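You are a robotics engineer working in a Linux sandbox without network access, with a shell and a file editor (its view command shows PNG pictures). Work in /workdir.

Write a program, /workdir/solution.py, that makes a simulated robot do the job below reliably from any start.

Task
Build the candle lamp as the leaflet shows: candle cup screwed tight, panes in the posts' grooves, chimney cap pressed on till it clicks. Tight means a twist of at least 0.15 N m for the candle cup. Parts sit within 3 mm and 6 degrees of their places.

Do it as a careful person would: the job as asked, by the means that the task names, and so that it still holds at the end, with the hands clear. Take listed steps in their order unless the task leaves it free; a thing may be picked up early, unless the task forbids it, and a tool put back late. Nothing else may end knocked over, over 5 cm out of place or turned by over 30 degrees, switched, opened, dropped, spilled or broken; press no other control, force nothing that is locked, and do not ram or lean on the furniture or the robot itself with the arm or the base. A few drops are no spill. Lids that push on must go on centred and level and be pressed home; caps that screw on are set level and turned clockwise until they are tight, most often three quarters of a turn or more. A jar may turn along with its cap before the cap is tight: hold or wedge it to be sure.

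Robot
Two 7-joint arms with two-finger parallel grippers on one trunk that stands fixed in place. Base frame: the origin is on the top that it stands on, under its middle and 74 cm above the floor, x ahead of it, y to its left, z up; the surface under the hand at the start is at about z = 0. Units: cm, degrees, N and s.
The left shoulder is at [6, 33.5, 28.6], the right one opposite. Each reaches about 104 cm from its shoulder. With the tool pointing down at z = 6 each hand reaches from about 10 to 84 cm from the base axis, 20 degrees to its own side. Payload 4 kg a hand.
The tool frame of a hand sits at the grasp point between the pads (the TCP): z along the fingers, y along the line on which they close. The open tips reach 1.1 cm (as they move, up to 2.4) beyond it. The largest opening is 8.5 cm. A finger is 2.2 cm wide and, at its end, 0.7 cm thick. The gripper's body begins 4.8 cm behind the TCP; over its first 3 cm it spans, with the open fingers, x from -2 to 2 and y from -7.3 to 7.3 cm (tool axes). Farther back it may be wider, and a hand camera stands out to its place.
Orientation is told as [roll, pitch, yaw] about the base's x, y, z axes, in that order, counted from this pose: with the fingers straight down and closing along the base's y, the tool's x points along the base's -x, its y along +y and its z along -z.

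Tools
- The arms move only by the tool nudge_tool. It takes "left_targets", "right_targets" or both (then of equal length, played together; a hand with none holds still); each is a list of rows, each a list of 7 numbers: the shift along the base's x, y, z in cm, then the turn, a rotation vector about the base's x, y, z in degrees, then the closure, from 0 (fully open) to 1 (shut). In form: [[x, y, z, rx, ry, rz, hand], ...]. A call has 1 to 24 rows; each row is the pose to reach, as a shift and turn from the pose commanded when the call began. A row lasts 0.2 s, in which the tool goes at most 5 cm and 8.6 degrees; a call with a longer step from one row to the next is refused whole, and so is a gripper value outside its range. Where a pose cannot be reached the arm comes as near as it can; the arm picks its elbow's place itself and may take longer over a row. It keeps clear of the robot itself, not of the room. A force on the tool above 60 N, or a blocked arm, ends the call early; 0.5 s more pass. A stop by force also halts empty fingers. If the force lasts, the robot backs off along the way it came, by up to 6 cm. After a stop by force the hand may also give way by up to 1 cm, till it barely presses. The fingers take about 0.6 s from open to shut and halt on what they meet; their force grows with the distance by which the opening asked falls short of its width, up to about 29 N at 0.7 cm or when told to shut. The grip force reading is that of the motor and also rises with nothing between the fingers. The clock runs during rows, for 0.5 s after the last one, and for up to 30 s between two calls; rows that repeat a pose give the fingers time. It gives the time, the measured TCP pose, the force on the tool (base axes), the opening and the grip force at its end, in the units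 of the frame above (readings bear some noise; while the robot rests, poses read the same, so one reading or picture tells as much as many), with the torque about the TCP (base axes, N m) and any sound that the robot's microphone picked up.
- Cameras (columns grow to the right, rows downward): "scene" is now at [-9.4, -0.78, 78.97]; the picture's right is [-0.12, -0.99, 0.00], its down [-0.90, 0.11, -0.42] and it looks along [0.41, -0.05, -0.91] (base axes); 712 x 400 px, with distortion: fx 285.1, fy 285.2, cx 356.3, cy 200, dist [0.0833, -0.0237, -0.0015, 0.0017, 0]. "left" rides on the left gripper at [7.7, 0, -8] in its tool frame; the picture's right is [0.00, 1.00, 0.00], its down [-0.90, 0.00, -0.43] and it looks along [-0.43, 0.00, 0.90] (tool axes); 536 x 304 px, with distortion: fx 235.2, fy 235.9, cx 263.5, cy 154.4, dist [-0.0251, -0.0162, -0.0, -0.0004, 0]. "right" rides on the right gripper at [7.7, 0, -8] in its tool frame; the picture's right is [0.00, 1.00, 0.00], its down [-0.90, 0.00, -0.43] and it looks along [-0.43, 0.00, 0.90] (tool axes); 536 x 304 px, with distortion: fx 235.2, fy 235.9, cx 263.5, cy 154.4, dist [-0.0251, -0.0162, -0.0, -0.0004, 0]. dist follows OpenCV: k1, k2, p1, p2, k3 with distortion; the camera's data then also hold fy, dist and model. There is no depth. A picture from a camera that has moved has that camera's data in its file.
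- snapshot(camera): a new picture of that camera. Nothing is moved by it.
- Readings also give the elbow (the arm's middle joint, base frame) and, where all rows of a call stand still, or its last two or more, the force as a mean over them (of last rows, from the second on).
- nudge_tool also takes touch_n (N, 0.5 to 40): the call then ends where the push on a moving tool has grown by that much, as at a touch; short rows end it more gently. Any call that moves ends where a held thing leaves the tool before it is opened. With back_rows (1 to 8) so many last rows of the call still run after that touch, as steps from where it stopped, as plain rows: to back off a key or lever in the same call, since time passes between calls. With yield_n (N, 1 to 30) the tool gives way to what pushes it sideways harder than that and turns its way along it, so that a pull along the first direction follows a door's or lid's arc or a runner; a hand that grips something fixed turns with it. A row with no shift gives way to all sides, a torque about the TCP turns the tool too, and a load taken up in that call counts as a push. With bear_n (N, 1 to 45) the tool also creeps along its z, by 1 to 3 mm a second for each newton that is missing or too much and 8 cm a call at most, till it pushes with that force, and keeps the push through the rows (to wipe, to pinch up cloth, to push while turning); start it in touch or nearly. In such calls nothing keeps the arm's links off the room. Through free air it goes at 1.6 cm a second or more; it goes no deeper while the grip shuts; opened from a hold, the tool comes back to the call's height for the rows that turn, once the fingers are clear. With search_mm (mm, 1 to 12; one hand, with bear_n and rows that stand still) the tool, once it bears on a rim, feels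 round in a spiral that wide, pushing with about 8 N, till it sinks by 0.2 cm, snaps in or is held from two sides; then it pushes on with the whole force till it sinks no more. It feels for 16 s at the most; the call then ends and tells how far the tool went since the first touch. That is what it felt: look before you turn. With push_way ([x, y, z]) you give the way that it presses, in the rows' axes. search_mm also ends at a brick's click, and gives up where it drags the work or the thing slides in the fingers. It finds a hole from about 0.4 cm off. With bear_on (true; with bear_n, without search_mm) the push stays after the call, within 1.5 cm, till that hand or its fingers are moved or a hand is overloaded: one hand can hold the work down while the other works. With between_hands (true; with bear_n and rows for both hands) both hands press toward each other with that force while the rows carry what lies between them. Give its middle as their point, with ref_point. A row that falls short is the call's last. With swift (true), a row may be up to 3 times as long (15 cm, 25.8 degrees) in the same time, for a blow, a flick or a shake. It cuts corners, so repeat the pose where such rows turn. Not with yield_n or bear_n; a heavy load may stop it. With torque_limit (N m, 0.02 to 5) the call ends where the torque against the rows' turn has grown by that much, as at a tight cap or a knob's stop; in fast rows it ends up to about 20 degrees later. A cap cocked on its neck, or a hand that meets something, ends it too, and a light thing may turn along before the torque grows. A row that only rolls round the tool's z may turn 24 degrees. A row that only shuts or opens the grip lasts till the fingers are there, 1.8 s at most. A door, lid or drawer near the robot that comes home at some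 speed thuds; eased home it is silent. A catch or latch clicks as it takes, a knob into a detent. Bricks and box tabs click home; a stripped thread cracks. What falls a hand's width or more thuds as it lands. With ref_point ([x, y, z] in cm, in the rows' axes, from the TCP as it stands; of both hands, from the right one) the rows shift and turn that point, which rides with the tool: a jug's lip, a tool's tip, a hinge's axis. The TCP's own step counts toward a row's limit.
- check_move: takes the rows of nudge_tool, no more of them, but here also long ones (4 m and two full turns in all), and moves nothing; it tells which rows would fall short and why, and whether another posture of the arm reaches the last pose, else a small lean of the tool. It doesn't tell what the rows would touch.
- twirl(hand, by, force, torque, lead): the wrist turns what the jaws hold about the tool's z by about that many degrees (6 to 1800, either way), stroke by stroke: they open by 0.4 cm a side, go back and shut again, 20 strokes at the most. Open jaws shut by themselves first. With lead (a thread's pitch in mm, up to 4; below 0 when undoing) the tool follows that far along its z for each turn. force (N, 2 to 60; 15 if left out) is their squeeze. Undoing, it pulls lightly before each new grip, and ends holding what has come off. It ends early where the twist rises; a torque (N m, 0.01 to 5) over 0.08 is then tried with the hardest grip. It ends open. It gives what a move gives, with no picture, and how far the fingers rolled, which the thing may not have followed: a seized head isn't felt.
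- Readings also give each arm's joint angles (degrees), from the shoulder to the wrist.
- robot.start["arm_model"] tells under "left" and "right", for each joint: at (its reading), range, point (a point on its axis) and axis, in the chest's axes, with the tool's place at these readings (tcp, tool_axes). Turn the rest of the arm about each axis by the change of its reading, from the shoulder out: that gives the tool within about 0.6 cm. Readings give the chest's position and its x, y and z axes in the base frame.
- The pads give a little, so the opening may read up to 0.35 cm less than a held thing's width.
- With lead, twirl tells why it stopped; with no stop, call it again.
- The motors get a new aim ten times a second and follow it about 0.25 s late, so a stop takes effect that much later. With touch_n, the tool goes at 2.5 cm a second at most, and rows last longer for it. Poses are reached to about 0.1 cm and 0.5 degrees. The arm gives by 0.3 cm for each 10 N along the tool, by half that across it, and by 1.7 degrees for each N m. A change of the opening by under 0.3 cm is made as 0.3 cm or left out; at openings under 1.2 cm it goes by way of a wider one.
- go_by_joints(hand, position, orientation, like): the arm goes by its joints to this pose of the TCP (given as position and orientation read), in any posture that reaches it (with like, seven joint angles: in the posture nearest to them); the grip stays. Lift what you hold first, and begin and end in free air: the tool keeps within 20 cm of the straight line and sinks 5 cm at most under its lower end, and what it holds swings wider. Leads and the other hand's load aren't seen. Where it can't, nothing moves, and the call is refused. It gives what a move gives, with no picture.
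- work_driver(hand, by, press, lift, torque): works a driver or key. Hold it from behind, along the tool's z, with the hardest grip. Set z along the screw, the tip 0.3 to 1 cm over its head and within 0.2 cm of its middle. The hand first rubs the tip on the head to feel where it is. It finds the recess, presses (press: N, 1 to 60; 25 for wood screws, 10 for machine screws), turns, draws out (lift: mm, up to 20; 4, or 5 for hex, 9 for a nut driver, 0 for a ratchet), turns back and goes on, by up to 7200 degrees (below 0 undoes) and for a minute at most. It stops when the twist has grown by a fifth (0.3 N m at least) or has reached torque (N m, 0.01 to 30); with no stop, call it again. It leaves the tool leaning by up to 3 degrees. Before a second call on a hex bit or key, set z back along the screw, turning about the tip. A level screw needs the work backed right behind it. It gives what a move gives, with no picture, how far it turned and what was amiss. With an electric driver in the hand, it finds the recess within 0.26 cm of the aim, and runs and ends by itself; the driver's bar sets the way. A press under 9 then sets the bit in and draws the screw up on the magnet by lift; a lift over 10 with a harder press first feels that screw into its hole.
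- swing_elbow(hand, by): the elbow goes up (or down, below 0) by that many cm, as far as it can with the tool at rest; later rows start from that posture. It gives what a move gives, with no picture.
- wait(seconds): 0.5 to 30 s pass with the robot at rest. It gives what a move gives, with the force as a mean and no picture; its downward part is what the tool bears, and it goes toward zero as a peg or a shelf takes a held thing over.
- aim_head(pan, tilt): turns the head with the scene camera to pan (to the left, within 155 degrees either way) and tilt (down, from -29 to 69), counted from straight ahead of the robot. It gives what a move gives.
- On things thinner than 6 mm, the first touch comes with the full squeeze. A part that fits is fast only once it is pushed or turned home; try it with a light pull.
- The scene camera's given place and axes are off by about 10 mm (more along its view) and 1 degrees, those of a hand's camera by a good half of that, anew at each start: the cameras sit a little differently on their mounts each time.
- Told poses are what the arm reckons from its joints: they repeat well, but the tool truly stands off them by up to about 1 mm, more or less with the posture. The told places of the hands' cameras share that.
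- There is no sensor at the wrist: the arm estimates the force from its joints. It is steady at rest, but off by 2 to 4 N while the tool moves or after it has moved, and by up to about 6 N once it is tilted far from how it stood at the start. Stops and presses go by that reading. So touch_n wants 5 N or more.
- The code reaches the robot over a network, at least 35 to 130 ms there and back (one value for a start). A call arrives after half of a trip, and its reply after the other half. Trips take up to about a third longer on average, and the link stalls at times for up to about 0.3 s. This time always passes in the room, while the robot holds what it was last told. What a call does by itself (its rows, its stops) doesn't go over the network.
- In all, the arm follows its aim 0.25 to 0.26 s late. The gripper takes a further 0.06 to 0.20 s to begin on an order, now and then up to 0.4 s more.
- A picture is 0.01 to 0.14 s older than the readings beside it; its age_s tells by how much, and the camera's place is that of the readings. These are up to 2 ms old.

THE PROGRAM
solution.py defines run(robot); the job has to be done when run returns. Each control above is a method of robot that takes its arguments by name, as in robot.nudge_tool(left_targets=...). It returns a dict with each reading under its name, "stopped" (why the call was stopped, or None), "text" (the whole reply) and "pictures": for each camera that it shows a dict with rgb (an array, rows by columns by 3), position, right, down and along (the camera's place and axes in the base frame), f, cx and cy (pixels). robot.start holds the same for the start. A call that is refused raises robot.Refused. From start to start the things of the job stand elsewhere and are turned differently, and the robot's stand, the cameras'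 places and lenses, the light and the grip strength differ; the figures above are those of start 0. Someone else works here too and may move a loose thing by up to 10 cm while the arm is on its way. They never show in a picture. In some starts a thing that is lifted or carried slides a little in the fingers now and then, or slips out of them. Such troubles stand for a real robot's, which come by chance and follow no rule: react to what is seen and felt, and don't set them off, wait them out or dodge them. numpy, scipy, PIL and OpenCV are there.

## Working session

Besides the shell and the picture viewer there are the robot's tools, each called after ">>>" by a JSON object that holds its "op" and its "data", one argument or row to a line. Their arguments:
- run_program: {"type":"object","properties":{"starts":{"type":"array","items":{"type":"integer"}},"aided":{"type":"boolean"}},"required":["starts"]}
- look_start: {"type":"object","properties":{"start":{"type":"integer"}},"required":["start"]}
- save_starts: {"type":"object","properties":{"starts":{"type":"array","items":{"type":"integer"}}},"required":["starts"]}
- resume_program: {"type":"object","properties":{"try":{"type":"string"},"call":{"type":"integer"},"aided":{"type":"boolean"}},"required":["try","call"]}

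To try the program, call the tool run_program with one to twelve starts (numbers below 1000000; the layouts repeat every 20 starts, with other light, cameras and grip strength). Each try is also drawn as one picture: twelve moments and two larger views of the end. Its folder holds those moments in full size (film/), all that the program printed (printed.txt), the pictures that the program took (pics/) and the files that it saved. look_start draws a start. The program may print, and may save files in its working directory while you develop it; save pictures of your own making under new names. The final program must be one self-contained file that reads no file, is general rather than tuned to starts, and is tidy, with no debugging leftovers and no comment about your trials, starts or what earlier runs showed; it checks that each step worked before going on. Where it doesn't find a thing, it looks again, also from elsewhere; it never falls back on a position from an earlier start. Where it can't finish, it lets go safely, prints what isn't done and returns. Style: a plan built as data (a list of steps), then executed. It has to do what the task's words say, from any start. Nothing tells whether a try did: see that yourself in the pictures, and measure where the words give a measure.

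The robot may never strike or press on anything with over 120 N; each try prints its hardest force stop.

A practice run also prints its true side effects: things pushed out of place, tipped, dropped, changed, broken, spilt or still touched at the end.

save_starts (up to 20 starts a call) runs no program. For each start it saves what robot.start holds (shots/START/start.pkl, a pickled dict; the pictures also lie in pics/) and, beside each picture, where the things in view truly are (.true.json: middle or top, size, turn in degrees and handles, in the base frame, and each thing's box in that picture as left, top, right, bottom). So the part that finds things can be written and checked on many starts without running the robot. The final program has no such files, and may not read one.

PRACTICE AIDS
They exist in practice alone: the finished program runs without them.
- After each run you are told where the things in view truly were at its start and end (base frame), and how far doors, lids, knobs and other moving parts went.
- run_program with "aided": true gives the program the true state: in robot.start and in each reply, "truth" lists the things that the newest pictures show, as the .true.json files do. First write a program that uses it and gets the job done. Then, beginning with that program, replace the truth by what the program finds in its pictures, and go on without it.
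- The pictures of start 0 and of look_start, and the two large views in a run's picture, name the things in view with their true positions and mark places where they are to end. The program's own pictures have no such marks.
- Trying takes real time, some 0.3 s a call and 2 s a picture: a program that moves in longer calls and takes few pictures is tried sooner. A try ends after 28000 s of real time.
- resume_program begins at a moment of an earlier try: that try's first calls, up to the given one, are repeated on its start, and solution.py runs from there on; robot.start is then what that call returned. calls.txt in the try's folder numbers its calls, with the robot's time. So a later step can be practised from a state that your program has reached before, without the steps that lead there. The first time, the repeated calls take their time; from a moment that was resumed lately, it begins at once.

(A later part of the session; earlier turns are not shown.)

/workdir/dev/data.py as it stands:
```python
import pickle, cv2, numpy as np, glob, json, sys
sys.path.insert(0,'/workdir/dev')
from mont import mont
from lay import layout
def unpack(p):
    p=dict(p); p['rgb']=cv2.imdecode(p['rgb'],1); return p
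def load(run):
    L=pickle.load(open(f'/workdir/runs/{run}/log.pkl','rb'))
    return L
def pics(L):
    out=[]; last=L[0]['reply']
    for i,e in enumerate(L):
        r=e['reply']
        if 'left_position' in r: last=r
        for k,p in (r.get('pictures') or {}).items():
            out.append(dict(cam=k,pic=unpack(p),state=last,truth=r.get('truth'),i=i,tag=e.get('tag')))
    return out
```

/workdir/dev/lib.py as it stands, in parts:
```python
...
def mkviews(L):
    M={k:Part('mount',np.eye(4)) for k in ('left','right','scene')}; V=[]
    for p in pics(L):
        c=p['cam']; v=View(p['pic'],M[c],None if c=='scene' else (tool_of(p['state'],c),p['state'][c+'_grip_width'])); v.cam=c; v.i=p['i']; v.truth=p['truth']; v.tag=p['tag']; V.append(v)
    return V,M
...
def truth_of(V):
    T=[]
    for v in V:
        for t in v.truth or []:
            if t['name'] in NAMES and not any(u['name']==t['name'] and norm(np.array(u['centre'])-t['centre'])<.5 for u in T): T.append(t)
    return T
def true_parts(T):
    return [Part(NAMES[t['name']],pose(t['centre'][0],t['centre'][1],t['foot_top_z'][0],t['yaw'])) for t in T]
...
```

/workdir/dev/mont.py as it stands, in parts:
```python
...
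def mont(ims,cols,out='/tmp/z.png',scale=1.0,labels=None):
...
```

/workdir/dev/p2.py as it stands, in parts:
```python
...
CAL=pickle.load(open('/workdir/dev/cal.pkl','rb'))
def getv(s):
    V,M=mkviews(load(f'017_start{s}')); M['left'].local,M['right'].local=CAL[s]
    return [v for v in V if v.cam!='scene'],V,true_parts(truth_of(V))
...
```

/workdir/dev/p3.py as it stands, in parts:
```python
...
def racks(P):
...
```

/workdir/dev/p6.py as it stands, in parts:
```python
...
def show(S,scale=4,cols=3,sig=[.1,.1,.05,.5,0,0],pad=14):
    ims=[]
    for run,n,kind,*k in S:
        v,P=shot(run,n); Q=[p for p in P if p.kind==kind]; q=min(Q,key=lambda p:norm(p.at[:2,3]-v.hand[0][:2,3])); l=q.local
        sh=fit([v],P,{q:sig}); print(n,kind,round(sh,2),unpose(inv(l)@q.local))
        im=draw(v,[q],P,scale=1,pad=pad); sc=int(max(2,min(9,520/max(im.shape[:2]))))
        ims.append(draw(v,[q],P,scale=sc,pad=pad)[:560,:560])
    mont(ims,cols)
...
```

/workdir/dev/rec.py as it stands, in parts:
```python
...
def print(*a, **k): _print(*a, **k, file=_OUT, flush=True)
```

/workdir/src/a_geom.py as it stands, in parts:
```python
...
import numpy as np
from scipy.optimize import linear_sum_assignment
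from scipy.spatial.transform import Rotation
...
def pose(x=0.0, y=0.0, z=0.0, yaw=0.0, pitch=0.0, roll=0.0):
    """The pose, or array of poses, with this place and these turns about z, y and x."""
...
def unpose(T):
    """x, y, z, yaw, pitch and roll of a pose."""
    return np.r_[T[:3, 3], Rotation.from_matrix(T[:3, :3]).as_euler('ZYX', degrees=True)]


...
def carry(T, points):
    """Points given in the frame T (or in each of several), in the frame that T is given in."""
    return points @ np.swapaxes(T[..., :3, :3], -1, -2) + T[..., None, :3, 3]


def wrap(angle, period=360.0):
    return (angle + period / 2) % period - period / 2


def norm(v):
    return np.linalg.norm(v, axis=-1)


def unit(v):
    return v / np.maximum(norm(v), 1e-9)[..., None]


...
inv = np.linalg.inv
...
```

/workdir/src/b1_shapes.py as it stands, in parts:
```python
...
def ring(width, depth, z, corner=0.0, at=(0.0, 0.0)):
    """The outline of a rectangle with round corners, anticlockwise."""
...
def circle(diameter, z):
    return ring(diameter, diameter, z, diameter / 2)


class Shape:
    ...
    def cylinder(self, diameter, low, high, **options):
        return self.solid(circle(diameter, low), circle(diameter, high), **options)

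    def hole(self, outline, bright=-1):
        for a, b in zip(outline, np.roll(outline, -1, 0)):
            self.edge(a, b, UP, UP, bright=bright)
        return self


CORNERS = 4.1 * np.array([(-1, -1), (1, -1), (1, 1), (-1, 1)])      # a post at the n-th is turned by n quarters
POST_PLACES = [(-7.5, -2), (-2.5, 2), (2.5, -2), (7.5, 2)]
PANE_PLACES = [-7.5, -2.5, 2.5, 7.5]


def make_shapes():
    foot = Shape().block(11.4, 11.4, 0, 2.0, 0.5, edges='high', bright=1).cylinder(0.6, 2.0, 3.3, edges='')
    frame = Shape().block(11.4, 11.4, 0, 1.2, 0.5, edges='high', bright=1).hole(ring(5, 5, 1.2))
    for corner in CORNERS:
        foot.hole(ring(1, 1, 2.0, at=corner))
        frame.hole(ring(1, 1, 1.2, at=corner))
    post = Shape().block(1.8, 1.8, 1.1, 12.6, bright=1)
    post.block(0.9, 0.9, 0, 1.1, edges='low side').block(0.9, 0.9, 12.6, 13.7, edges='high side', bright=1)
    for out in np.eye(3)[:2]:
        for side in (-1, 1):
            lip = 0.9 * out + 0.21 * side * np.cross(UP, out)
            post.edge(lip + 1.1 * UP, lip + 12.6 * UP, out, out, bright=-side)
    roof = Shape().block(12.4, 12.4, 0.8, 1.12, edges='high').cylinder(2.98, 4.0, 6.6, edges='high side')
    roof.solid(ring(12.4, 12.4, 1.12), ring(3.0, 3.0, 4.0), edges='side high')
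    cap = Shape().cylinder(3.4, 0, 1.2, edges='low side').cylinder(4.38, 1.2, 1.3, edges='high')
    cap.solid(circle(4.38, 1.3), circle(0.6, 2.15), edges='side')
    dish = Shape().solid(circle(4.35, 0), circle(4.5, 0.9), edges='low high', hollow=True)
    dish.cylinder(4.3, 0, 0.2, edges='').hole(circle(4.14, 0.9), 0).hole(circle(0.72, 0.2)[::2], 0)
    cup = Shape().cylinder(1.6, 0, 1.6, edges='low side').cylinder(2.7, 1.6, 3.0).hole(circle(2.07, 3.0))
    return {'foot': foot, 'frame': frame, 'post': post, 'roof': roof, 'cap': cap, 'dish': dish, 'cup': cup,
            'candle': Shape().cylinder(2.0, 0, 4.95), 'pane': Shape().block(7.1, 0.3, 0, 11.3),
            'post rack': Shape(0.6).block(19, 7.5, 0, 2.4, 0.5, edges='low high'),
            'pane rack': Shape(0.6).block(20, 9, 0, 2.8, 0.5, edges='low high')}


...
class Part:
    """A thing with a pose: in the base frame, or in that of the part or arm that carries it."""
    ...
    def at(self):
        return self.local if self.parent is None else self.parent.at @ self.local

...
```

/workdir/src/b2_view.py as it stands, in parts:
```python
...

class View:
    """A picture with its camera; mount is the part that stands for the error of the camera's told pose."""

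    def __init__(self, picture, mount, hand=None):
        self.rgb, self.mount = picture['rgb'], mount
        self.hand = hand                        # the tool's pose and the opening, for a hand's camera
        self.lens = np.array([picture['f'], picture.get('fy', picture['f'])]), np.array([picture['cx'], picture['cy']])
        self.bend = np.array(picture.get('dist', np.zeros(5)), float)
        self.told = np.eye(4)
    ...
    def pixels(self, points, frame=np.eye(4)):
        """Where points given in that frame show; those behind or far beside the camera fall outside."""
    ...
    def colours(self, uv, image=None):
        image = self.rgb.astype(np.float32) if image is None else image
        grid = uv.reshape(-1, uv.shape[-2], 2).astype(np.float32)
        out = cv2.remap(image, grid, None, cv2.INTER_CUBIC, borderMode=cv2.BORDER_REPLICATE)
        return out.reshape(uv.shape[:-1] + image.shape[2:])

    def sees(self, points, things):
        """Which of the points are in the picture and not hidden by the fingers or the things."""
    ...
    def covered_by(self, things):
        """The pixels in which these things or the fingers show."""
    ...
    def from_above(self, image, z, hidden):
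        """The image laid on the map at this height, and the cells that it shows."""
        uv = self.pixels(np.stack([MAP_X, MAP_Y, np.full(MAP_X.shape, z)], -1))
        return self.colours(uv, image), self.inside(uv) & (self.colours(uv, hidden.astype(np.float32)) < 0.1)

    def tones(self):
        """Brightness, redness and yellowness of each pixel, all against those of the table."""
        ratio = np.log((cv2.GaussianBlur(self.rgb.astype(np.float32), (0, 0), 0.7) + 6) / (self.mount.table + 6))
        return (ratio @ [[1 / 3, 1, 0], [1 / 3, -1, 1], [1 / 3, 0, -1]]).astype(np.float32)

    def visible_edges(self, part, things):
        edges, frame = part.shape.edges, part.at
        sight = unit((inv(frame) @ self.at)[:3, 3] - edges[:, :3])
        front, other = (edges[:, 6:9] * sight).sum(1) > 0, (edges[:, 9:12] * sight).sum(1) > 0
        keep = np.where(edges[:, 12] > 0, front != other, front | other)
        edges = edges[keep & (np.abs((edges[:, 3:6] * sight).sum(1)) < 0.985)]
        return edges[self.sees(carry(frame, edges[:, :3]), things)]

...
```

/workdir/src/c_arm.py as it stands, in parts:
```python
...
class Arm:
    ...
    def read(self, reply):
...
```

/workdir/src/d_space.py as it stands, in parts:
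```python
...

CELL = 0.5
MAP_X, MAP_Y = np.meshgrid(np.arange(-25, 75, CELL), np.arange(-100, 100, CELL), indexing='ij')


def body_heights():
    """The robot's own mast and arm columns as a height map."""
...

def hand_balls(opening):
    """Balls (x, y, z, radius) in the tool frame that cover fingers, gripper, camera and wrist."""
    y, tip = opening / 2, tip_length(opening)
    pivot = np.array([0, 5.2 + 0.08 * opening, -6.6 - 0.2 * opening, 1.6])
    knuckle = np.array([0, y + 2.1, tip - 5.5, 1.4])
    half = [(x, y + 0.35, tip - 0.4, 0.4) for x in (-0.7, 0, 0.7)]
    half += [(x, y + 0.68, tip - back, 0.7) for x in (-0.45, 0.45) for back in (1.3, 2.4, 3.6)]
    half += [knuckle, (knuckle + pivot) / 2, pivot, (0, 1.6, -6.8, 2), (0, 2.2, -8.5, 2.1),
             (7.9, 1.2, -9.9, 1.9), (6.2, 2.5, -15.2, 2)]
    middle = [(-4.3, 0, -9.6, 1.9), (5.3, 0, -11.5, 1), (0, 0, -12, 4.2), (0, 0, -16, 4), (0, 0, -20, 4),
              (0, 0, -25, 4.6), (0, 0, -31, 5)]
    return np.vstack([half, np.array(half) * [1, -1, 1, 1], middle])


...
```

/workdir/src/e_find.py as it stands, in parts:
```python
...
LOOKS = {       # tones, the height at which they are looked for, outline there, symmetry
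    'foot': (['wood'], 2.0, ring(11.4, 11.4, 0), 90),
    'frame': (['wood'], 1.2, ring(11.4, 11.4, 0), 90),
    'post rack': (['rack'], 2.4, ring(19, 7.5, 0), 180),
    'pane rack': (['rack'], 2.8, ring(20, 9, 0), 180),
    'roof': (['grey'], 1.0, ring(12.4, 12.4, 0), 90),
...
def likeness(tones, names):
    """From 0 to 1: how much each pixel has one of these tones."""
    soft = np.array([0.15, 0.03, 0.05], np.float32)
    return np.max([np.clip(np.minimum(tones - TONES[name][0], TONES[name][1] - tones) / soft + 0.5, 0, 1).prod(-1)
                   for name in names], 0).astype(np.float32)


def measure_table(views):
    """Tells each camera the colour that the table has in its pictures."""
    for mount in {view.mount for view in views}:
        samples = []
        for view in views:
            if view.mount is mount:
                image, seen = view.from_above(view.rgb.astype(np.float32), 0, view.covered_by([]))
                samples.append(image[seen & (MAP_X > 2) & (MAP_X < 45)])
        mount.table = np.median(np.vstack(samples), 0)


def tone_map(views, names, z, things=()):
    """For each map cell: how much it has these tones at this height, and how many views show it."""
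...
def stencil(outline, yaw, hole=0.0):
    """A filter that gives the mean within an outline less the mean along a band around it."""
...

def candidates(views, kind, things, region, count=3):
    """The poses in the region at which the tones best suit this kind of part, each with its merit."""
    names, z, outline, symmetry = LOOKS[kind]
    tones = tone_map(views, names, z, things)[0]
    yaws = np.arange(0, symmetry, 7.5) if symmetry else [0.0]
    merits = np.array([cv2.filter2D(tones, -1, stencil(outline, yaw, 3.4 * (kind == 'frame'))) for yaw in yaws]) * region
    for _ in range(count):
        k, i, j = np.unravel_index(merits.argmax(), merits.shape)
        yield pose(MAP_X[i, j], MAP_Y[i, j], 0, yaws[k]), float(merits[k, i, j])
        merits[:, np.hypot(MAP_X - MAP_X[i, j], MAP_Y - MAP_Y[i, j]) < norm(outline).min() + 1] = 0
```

```bash
cd /workdir; python3 - <<'E'
s=open('src/b1_shapes.py').read()
s=s.replace("cylinder(2.98, 4.0, 6.6","cylinder(2.98, 3.7, 6.6").replace("ring(3.0, 3.0, 4.0)","ring(3.4, 3.4, 3.7)")
s=s.replace("hole(ring(5, 5, 1.2))","hole(ring(5.2, 5.2, 1.2))").replace("frame.hole(ring(1, 1, 1.2, at=corner))","frame.hole(ring(1.12, 1.12, 1.2, at=corner))")
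s=s.replace("""POST_PLACES = [(-7.5, -2), (-2.5, 2), (2.5, -2), (7.5, 2)]
PANE_PLACES = [-7.5, -2.5, 2.5, 7.5]
""","""RACKED = {'post rack': ('post', pose([-7.5, -2.5, 2.5, 7.5], [-2, 2, -2, 2], 1.3)),
          'pane rack': ('pane', pose([-7.5, -2.5, 2.5, 7.5], 0, 1.2, 90))}
""")
open('src/b1_shapes.py','w').write(s)
s=open('src/e_find.py').read()
s=s[:s.index("def candidates(")]+'''def candidates(views, kind, things, region, count=4):
    """The poses in the region at which the tones best suit this kind of part, each with its merit."""
    names, z, outline, symmetry = LOOKS[kind]
    tones = tone_map(views, names, z, things)[0]
    yaws = np.arange(0, symmetry, 7.5) if symmetry else [0.0]
    merits = np.array([cv2.filter2D(tones, -1, stencil(outline, yaw, 3.5 * (kind == 'frame'))) for yaw in yaws]) * region
    for _ in range(count):
        k, i, j = np.unravel_index(merits.argmax(), merits.shape)
        if merits[k, i, j] > 0.25:
            yield pose(MAP_X[i, j], MAP_Y[i, j], 0, yaws[k]), float(merits[k, i, j])
        merits[:, np.hypot(MAP_X - MAP_X[i, j], MAP_Y - MAP_Y[i, j]) < norm(outline).min() + 1] = 0


def on_table(kind, doubt):
    """How unsure the pose of a part is that stands on the table."""
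    return [doubt, doubt, 0, 10 * doubt if LOOKS[kind][3] else 0, 0, 0]


def find(views, kind, things, region, doubt=0.4):
    """The part of this kind that stands in the region, followed by what it holds; empty if there is none."""
    def tried(kind, where):
        part = Part(kind, where)
        held, places = RACKED.get(kind, (None, []))
        group = [part] + [Part(held, place, part) for place in places]
        return fit(views, things + group, {part: on_table(kind, doubt)}), group

    best, found = 0.0, []
    for where, merit in candidates(views, kind, things, region):
        if merit ** 0.5 > best:
            share, group = tried(kind, where)
            rival = {'dish': 'cap', 'cap': 'dish'}.get(kind)
            if share * merit ** 0.5 > best and share > 0.3 and not (rival and tried(rival, where)[0] > share):
                best, found = share * merit ** 0.5, group
                print('  ',kind,where[:2,3],round(merit,2),round(share,2), round(tried(rival, where)[0],2) if rival else '') #DEV
    return found


def turn_posts(views, things, posts):
    """Turns each post so that its grooves lie where the views show a dark line along a face."""
    z = np.arange(3.0, 12.1)
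    lines = np.stack(np.broadcast_arrays(0.91, np.array([-0.55, 0, 0.55])[:, None], z), -1)
    for post in posts:
        darkness = np.zeros(4)
        for quarter in range(4):
            points = carry(post.at @ pose(yaw=90 * quarter), lines)
            ratios = [0.0] * 4
            for view in views:
                sight = unit((inv(post.at @ pose(0, 0, 8, 90 * quarter)) @ view.at)[:2, 3])
                seen = view.sees(points.reshape(-1, 3), things).reshape(3, -1).all(0)
                if sight[0] > 0.6 and seen.any():
                    grey = np.log(view.colours(view.pixels(points)).sum(-1).clip(0) + 20)
                    ratios += list((np.minimum(grey[0], grey[2]) - grey[1])[seen])
            darkness[quarter] = np.mean(ratios)
        print('   grooves',darkness) #DEV
        post.local = post.local @ pose(yaw=90 * (darkness + np.roll(darkness, -1)).argmax())


def calibrate(views, plates):
    """Finds how the hands' cameras truly sit, from the corners of square plates that many views show."""
    sightings = []
    for plate in plates:
        corners = plate.shape.corners[0]
        for view in views:
            copy = Part(plate.kind, plate.at)
            if view.sees(carry(plate.at, corners), []).mean() > 0.7:
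                if fit([view], [copy], {copy: [1.0, 1.0, 0.8, 3, 0, 0]}) > 0.55:
                    sightings.append((view, plate, corners, view.pixels(corners, copy.at)))
    mounts = list({view.mount: None for view in views})
    first = [plate.local for plate in plates]

    def misses(x):
        for k, mount in enumerate(mounts):
            mount.local = pose(*x[6 * k:6 * k + 6])
        for plate, start, (dx, dy, yaw) in zip(plates, first, x[6 * len(mounts):].reshape(-1, 3)):
            plate.local = start @ pose(dx, dy, 0, yaw)
        return np.concatenate([(view.pixels(corners, plate.at) - uv).ravel() for view, plate, corners, uv in sightings]
                              + [x[:6 * len(mounts)] * 2, x * 0.01])

    misses(least_squares(misses, np.zeros(6 * len(mounts) + 3 * len(plates)), loss='soft_l1').x)


def clutter_heights(views, things):
    """A height map, on the safe side, of all that is on the table besides these things."""
    table, count = tone_map(views, ['table'], 0.5, things)
    explained = cv2.dilate(heights_of(things).astype(np.float32), np.ones((9, 9))) > 0
    explained |= (cv2.dilate(body_heights().astype(np.float32), np.ones((9, 9))) > 0) | (MAP_X < 0)
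    busy = cv2.morphologyEx(((table < 0.2) & ~explained).astype(np.uint8), cv2.MORPH_OPEN, np.ones((4, 4))) > 0
    white = cv2.morphologyEx((tone_map(views, ['white'], 0.5, things)[0] > 0.3).astype(np.uint8),
                             cv2.MORPH_CLOSE, np.ones((3, 3)))
    labels, stats = cv2.connectedComponentsWithStats(white)[1:3]
    leaflets = np.maximum.accumulate((labels > 0) & (stats[labels, cv2.CC_STAT_AREA] * CELL ** 2 > 30), 0)
    heights = np.where(leaflets, np.minimum(3.0 * CELL * np.cumsum(leaflets, 0), TALLEST), 18.0 * busy)
    return np.where((count == 0) & ~explained, TALLEST, heights)
'''
open('src/e_find.py','w').write(s)
s=open('src/a_geom.py').read().replace("import linear_sum_assignment","import least_squares, linear_sum_assignment"); open('src/a_geom.py','w').write(s)
s=open('src/d_space.py').read()
s=s.replace('''def hand_balls(''','''def heights_of(things):
    heights = np.zeros(MAP_X.shape)
    for thing in things:
        for corners in thing.shape.corners:
            points = carry(thing.at, corners)
            cells = np.rint((points[:, 1::-1] - [MAP_Y[0, 0], MAP_X[0, 0]]) / CELL * 16).astype(np.int32)
            outline = cv2.fillConvexPoly(np.zeros(MAP_X.shape, np.uint8), cv2.convexHull(cells), 1, shift=4)
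            heights = np.maximum(heights, outline * points[:, 2].max())
    return heights


def hand_balls(''').replace("CELL = 0.5\n","CELL = 0.5\nTALLEST = 26.5      # the height of the leaflets\n")
open('src/d_space.py','w').write(s)
E
cat > dev/p10.py <<'E'
from lib import *
import io,contextlib
def survey_offline(s,verbose=False):
    V,M=mkviews(load(f'017_start{s}')); TP=true_parts(truth_of(V)); t=time.time()
    S=[v for v in V if v.cam=='scene'][:1]; H=[v for v in V if v.cam!='scene']
    measure_table(S); f=find(S,'foot',[],(MAP_X>0)&(MAP_X<56),1.0)
    tf=[p for p in TP if p.kind=='foot'][0]
    print('scene foot',(f[0].at-tf.at)[:2,3] if f else None); yc=tf.at[1,3]
    region=(MAP_X>0)&(MAP_X<56)&(np.abs(MAP_Y-yc)<48)
    measure_table(H)
    plates=[Part(k,next(candidates(H,k,[],region))[0]) for k in('foot','frame')]
    calibrate(H,plates)
    free={M['left']:[.6]*6,M['right']:[.6]*6}
    fit(H,plates,free|{p:on_table(p.kind,.3) for p in plates},search=False)
    things=list(plates); c0=[unpose(M[k].local) for k in ('left','right')]
    for kind in list(LOOKS)[2:]: things+=find(H,kind,things,region)
    posts=[p for p in things if p.kind=='post']; turn_posts(H,things,posts)
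    for p in things:
        if p.parent is not None: fit(H,things,{p:[.07,.07,0,2,0,.8*(p.kind=='pane')]},search=False)
    firm=[p for p in things if p.kind in('foot','frame','post rack','pane rack')]
    fit(H,things,free|{p:on_table(p.kind,.3) for p in firm},search=False,parts=firm+posts)
    print('cal change',[unpose(M[k].local)-c for k,c in zip(('left','right'),c0)])
    o=''
    for q in TP:
        C=[p for p in things if p.kind==q.kind]
        if not C: o+=f' {q.kind} MISSING'; continue
        p=min(C,key=lambda p:norm((p.at-q.at)[:2,3])); d=norm((p.at-q.at)[:2,3]); sym={'post':360,'pane':180}.get(q.kind) or LOOKS[q.kind][3]
        dy=wrap(unpose(p.at)[3]-unpose(q.at)[3],sym) if sym else 0
        o+=f' {q.kind}{d:.2f}'+(f'/{dy:.0f}' if abs(dy)>1.5 else '')
    h=np.maximum(clutter_heights(H,things),heights_of(things)); 
    return o+f' t{time.time()-t:.0f}',h,things,H
if __name__=='__main__':
    ims=[]; S=sys.argv[2:]
    for s in map(int,S):
        b=io.StringIO()
        with contextlib.redirect_stdout(b): o,h,things,H=survey_offline(s)
        if sys.argv[1]=='v': print(b.getvalue())
        print(s,o,flush=True); ims.append(cv2.applyColorMap((h[::-1,::-1]*9).astype(np.uint8),cv2.COLORMAP_TURBO)[20:170,:,::-1])
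    mont(ims,2,scale=2,labels=S)
E
cd dev; python3 p10.py v 2 5 13
```

```text
   foot [31.  2.] 0.79 0.98 
scene foot [-0.93 -0.18]
   post rack [29.  14.5] 0.73 0.46 
   pane rack [ 37. -11.] 0.64 0.37 
   roof [39.  27.5] 0.71 0.42 
   candle [45.   0.5] 0.87 0.63 
   cap [26.5 27. ] 0.82 0.54 0.52
   cap [13.   0.5] 0.8 0.66 0.43
   cup [6.5 9.5] 0.67 0.6 
   grooves [-0.01  0.35  0.   -0.02]
   grooves [-0.03  0.    0.39  0.38]
   grooves [-0.01  0.76  0.59 -0.02]
   grooves [-0.08  0.23  0.48 -0.03]
cal change [array([ 0.01,  0.05, -0.04,  0.02, -0.04,  0.07]), array([-0.18, -0.09, -0.12,  0.05,  0.27, -0.2 ])]

2  foot0.12 dish MISSING candle0.15 post0.10 post0.10 post0.09 post0.10 pane0.19 pane0.08 pane0.15 pane0.23 frame28.71/20 roof0.15 cup0.09 cap0.13 t12
   foot [35.5 11.5] 0.73 0.71 
   foot [ 16.5 -13. ] 0.6 0.92 
scene foot [-15.64 -23.77]
   post rack [28.5 24.5] 0.74 0.48 
   pane rack [34.  -1.5] 0.59 0.42 
   roof [37.  37.5] 0.66 0.48 
   candle [18.  7.] 0.89 0.47 
   cap [18.5 16. ] 0.83 0.71 0.45
   dish [22.  35.5] 0.6 0.58 0.48
   cup [ 39. -14.] 0.48 0.58 
   grooves [-0.02  0.33  0.   -0.02]
   grooves [-0.02 -0.03  0.    0.28]
   grooves [-0.13  0.27  0.61 -0.02]
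   grooves [ 0.02  0.21  0.3  -0.04]
cal change [array([-0.08,  0.07,  0.  ,  0.09,  0.07,  0.12]), array([-0.07, -0.09, -0.04, -0.05,  0.12, -0.12])]

5  foot0.04 dish0.07 candle0.07 post0.10 post0.09 post0.08 post0.08 pane0.13 pane0.04 pane0.13 pane0.18 frame0.04 roof0.12 cup0.03 cap0.03 t11
   foot [ 36.5 -36.5] 0.76 0.95 
scene foot [0.36 0.88]
   post rack [ 26.5 -25. ] 0.77 0.51 
   pane rack [ 31.5 -52.5] 0.62 0.5 
   roof [ 39.5 -12. ] 0.63 0.6 
   candle [ 37.5 -62.5] 0.93 0.6 
   cap [ 14.  -43.5] 0.85 0.74 0.49
   dish [ 41.5 -24. ] 0.84 0.64 0.54
   cup [ 28. -15.] 0.81 0.7 
   grooves [-0.03  0.42  0.   -0.02]
   grooves [-0.07 -0.03  0.04  0.14]
   grooves [-0.    0.24  0.42 -0.02]
   grooves [-0.02  0.23  0.41 -0.03]
cal change [array([-0.01,  0.01,  0.02,  0.  ,  0.01,  0.01]), array([-0.03, -0.05,  0.01,  0.06,  0.03, -0.06])]

13  foot0.05 dish0.07 candle0.06 post0.02 post0.06 post0.02/-2 post0.10 pane0.19 pane0.03 pane0.18 pane0.18 frame0.06 roof0.03 cup0.06 cap0.06 t10
```

```bash
cd /workdir/dev; python3 - <<'E'
from lib import *
V,M=mkviews(load('017_start2')); H=[v for v in V if v.cam!='scene']; measure_table(H); print(M['left'].table,M['right'].table)
region=(MAP_X>0)&(MAP_X<56)&(np.abs(MAP_Y-2)<48)
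for k in ('foot','frame'): print([(T[:2,3],m) for T,m in candidates(H,k,[],region)])
ims=[]
for v in (H[3],H[9],H[12],H[13]):
    t=v.tones(); ims+=[v.rgb,(np.dstack([likeness(t,['wood']),likeness(t,['table']),likeness(t,['rack'])])*255).astype(np.uint8),np.clip(t[...,[1,2,2]]*[800,500,0]+128,0,255).astype(np.uint8)]
mont(ims,3)
E
```

```text
[103.12  77.03  53.77] [122.44  79.08  49.76]
[(array([32.,  2.]), 0.7831719517707825), (array([ 14.5, -20. ]), 0.5181244611740112)]
[(array([32. ,  2.5]), 0.5963814854621887), (array([ 14. , -20.5]), 0.5638879537582397)]
```

View /tmp/z.png

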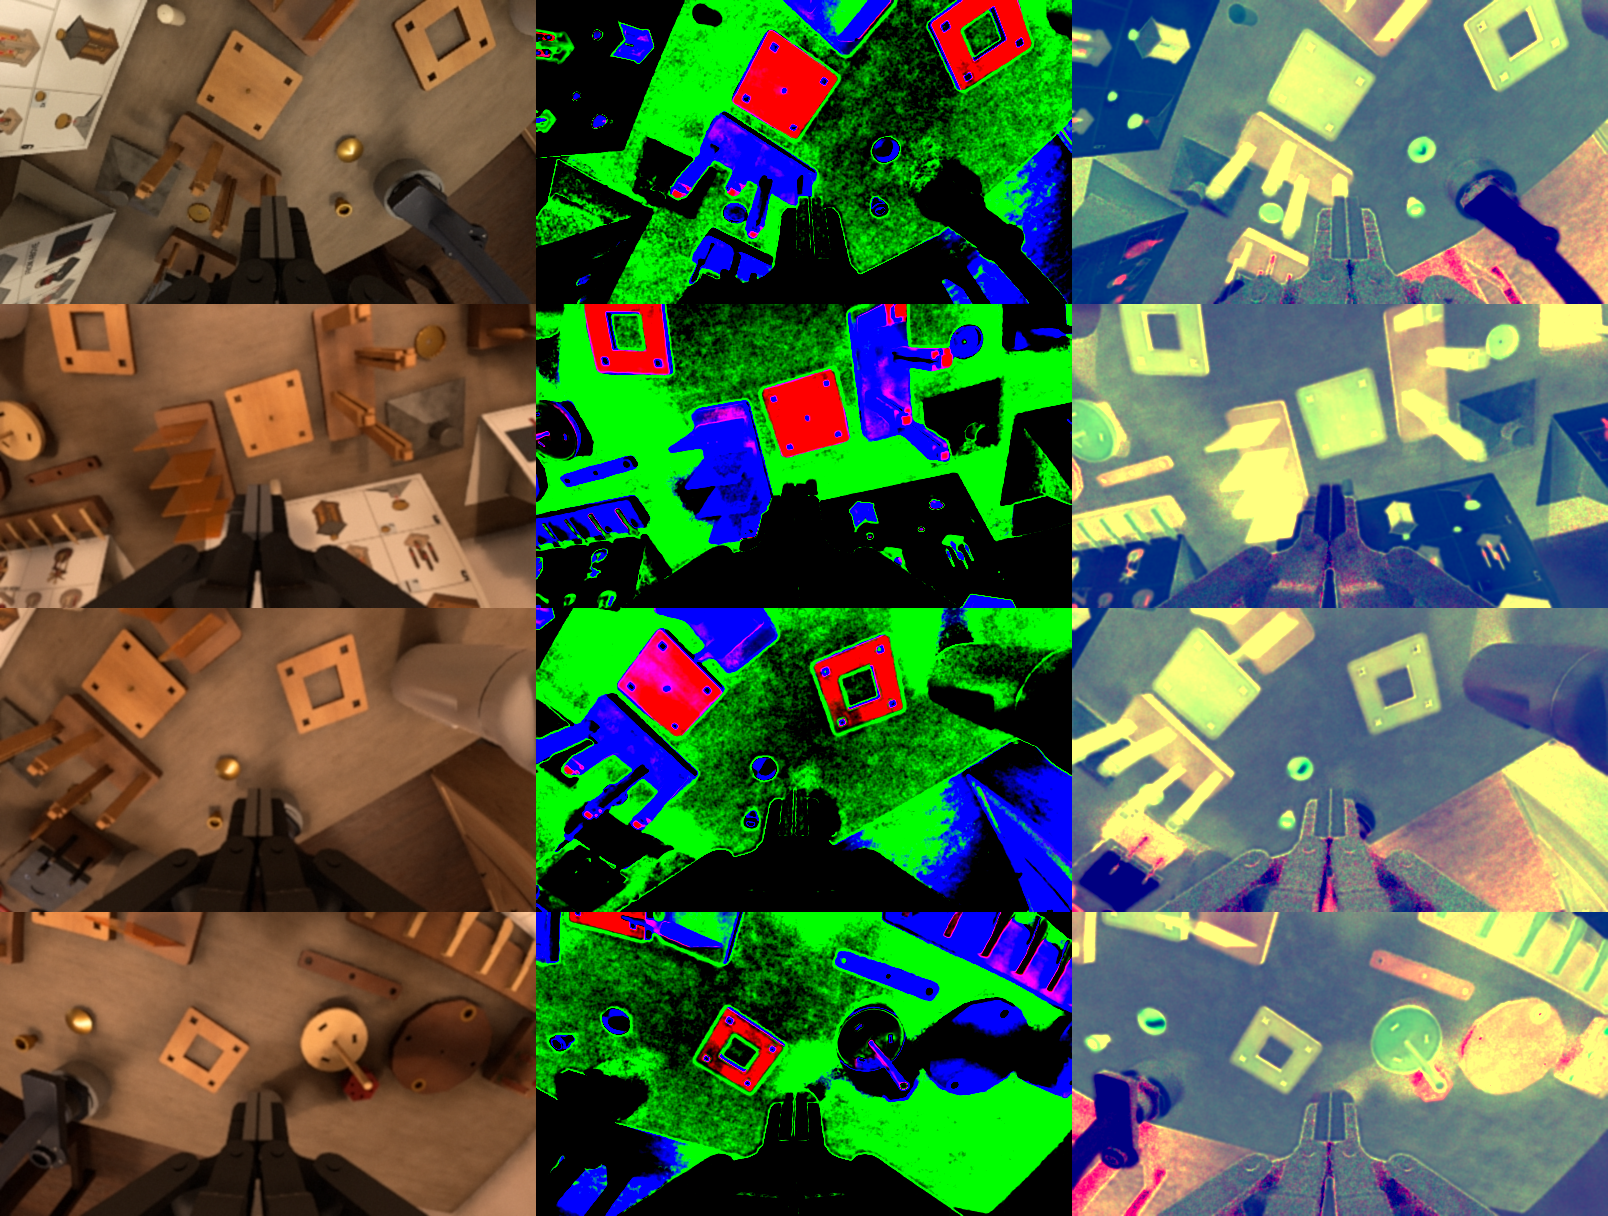

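```bash
cd /workdir/dev; cat > p11.py <<'E'
from p3 import *
for s in CAL:
    H,V,P=getv(s); P+=racks(P); measure_table(H); yc=np.mean([p.at[1,3] for p in P if p.kind in('post','pane')]); o=f'{s:2d}'
    reg=(MAP_X>3)&(MAP_X<45)&(np.abs(MAP_Y-yc+2)<30)&(cv2.dilate((heights_of(P)+body_heights()).astype(np.float32),np.ones((3,3)))==0)
    for cam in ('left','right'):
        A=[]
        for v in H:
            if v.cam==cam:
                im,seen=v.from_above(v.tones(),0,cv2.dilate(v.covered_by(P).astype(np.uint8),np.ones((7,7)))); A.append(im[seen&reg])
        A=np.vstack(A); r=least_squares(lambda x:(A[::7,1:]-x[:2]-A[::7,:1]*x[2:]).ravel(),np.zeros(4),loss='cauchy',f_scale=.02)
        e=r.fun.reshape(-1,2)
        o+=f' | L{np.percentile(A[:,0],[3,50,97])} {(r.x*100).round(0)} sd{(np.percentile(np.abs(e),[68,95],axis=0).T.ravel()*100).round(1)}'
    print(o)
E
python3 p11.py
```

```text
 0 | L[-0.44  0.16  0.41] [ -5.  -2.  -8. -14.] sd[1.5 3.1 2.5 5.3] | L[-0.37  0.13  0.39] [ -5.  -4.  -6. -11.] sd[1.2 2.5 2.1 4.5]
 1 | L[-0.31  0.15  0.37] [ -3.   1.  -7. -13.] sd[1.3 2.8 2.1 5.1] | L[-0.36  0.16  0.39] [ -3.  -1.  -7. -14.] sd[1.1 2.4 1.9 4.2]
 2 | L[-0.22  0.19  0.41] [ -3.   2.  -8. -14.] sd[1.  2.3 1.7 4.1] | L[-0.39  0.19  0.39] [ -3.  -1.  -9. -15.] sd[1.1 2.3 1.8 4. ]
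 3 | L[-0.47  0.15  0.39] [ -4.  -2.  -6. -11.] sd[1.1 2.5 2.  4.5] | L[-0.36  0.14  0.37] [-5. -4. -5. -9.] sd[1.1 2.6 2.1 4.7]
 4 | L[-0.24  0.16  0.38] [ -3.   0.  -7. -11.] sd[1.  2.2 2.1 4.5] | L[-0.31  0.15  0.39] [ -4.  -3.  -8. -12.] sd[1.3 2.6 2.4 5.2]
 5 | L[-0.35  0.14  0.39] [-3. -0. -3. -7.] sd[1.  2.1 1.8 3.9] | L[-0.37  0.22  0.47] [ -4.  -1.  -6. -12.] sd[1.  2.2 1.7 4.2]
 6 | L[-0.24  0.17  0.42] [ -4.  -2.  -6. -10.] sd[1.2 2.5 2.2 5.2] | L[-0.29  0.14  0.35] [ -4.  -3.  -6. -10.] sd[1.1 2.3 2.  4.6]
 7 | L[-0.52  0.15  0.46] [ -5.  -0.  -7. -12.] sd[1.2 2.5 2.2 4.6] | L[-0.36  0.11  0.42] [ -4.  -2.  -6. -11.] sd[1.3 2.8 2.3 5.1]
10 | L[-0.32  0.13  0.35] [-4. -2. -3. -7.] sd[1.2 2.4 2.2 4.2] | L[-0.23  0.1   0.27] [-4. -2. -1. -2.] sd[1.3 2.7 2.3 4.9]
11 | L[-0.22  0.18  0.34] [-5. -3. -4. -6.] sd[1.1 2.4 1.9 4.1] | L[-0.3   0.1   0.26] [-4. -3. -3. -3.] sd[1.3 3.  2.1 4.9]
13 | L[-0.29  0.14  0.3 ] [-4. -3. -5. -8.] sd[1.4 2.9 2.5 5.2] | L[-0.29  0.09  0.25] [-4. -2. -3. -3.] sd[1.2 2.6 2.2 5. ]
19 | L[-0.27  0.13  0.34] [-4. -2. -5. -9.] sd[0.9 2.  1.9 4.2] | L[-0.37  0.15  0.31] [-5. -3. -6. -9.] sd[1.2 2.8 2.3 5.2]
```

```bash
cd /workdir; python3 - <<'E'
s=open('src/b2_view.py').read()
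a=s.index("    def tones(self):"); b=s.index("    def visible_edges(")
s=s[:a]+'''    def tones(self):
        return tones_of(cv2.GaussianBlur(self.rgb.astype(np.float32), (0, 0), 0.7), self.mount.table)

'''+s[b:]
s=s.replace('''class View:''','''def tones_of(colours, table):
    """Brightness, redness and yellowness against the table's colour; shade is warmer than full light."""
    ratio = np.log((colours.clip(0) + 6) / (table + 6))
    mix = np.array([[1 / 3, 1, 0], [1 / 3, -1, 1], [1 / 3, 0, -1]]) + np.array([0, 0.06, 0.11]) / 3
    return (ratio @ mix).astype(np.float32)


class View:''')
open('src/b2_view.py','w').write(s)
s=open('src/e_find.py').read()
s=s.replace('''        mount.table = np.median(np.vstack(samples), 0)
''','''        samples = np.vstack(samples)
        hues = tones_of(samples, np.median(samples, 0))[:, 1:] / [0.02, 0.04]
        close = norm(hues[::len(hues) // 100 + 1, None] - hues) < 1
        mount.table = np.median(samples[close[close.sum(1).argmax()]], 0)
''')
open('src/e_find.py','w').write(s)
E
cd dev; cat > p12.py <<'E'
from p3 import *
S={}
SP={'foot':ring(6,6,2,3),'frame':ring(8.2,8.2,1.2,4),'dish':circle(2.6,.3),'cap':circle(3,1.7),'cup':circle(2.4,3),'candle':circle(1,5),'roof':ring(8,8,2.7,4),'post rack':ring(16,.5,2.4,.25),'pane rack':ring(10,4,2.8,2),'post':circle(.3,13.7),'pane':np.array([[0,.16,9],[0,-.16,9.],[2,.16,6],[-2,-.16,6.]])}
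for s in CAL:
    H,V,P=getv(s); P+=racks(P); measure_table(H); yc=np.mean([p.at[1,3] for p in P if p.kind in('post','pane')])
    reg=(MAP_X>3)&(MAP_X<45)&(np.abs(MAP_Y-yc+2)<30)&(cv2.dilate((heights_of(P)+body_heights()).astype(np.float32),np.ones((3,3)))==0)
    for v in H:
        T=v.tones()
        for p in P:
            pts=carry(p.at,SP[p.kind]); ok=v.sees(pts,[q for q in P if q is not p or p.kind=='pane'])
            if ok.sum()>1: S.setdefault(p.kind,[]).extend(v.colours(v.pixels(pts[ok]),T))
        im,seen=v.from_above(T,0,cv2.dilate(v.covered_by(P).astype(np.uint8),np.ones((7,7)))); S.setdefault('table',[]).extend(im[seen&reg][::10])
for k,a in S.items(): a=np.array(a); print(f'{k:10s}',*[np.percentile(a[:,i],[2,10,50,90,98]) for i in range(3)])
E
python3 p12.py
```

```text
foot       [-0.14  0.    0.22  0.38  0.44] [0.12 0.14 0.17 0.19 0.2 ] [0.22 0.23 0.29 0.34 0.38]
dish       [-1.11 -0.65 -0.41  0.44  0.77] [-0.11  0.06  0.14  0.17  0.21] [0.26 0.54 0.69 0.84 0.91]
candle     [0.18 0.45 0.73 0.87 0.91] [-0.18 -0.12 -0.08 -0.05 -0.03] [-0.07 -0.05 -0.01  0.02  0.04]
post       [-0.29  0.02  0.26  0.4   0.45] [0.11 0.12 0.16 0.19 0.2 ] [0.16 0.21 0.27 0.34 0.39]
pane       [-1.19 -0.93 -0.54 -0.17 -0.06] [0.12 0.17 0.33 0.54 0.62] [0.11 0.18 0.54 1.   1.23]
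roof       [-0.78 -0.64 -0.39 -0.08  0.17] [-0.12 -0.11 -0.08 -0.06 -0.  ] [-0.24 -0.16 -0.09 -0.05  0.  ]
post rack  [-0.48 -0.32 -0.16  0.06  0.15] [0.1  0.11 0.14 0.17 0.18] [0.02 0.04 0.1  0.17 0.2 ]
pane rack  [-0.73 -0.55 -0.29 -0.09  0.02] [0.04 0.07 0.13 0.17 0.21] [-0.06 -0.01  0.08  0.16  0.22]
table      [-0.55 -0.28  0.02  0.19  0.27] [-0.03 -0.02 -0.    0.01  0.03] [-0.06 -0.03 -0.    0.02  0.05]
cup        [-0.73 -0.5   0.    0.68  0.88] [-0.16 -0.1   0.07  0.14  0.19] [-0.1   0.12  0.34  0.53  0.66]
frame      [-0.25  0.07  0.27  0.39  0.47] [0.11 0.13 0.16 0.19 0.21] [0.21 0.23 0.29 0.35 0.4 ]
cap        [-0.77 -0.6  -0.33  0.6   0.88] [-0.18 -0.04  0.13  0.17  0.18] [-0.    0.22  0.63  0.77  0.84]
```

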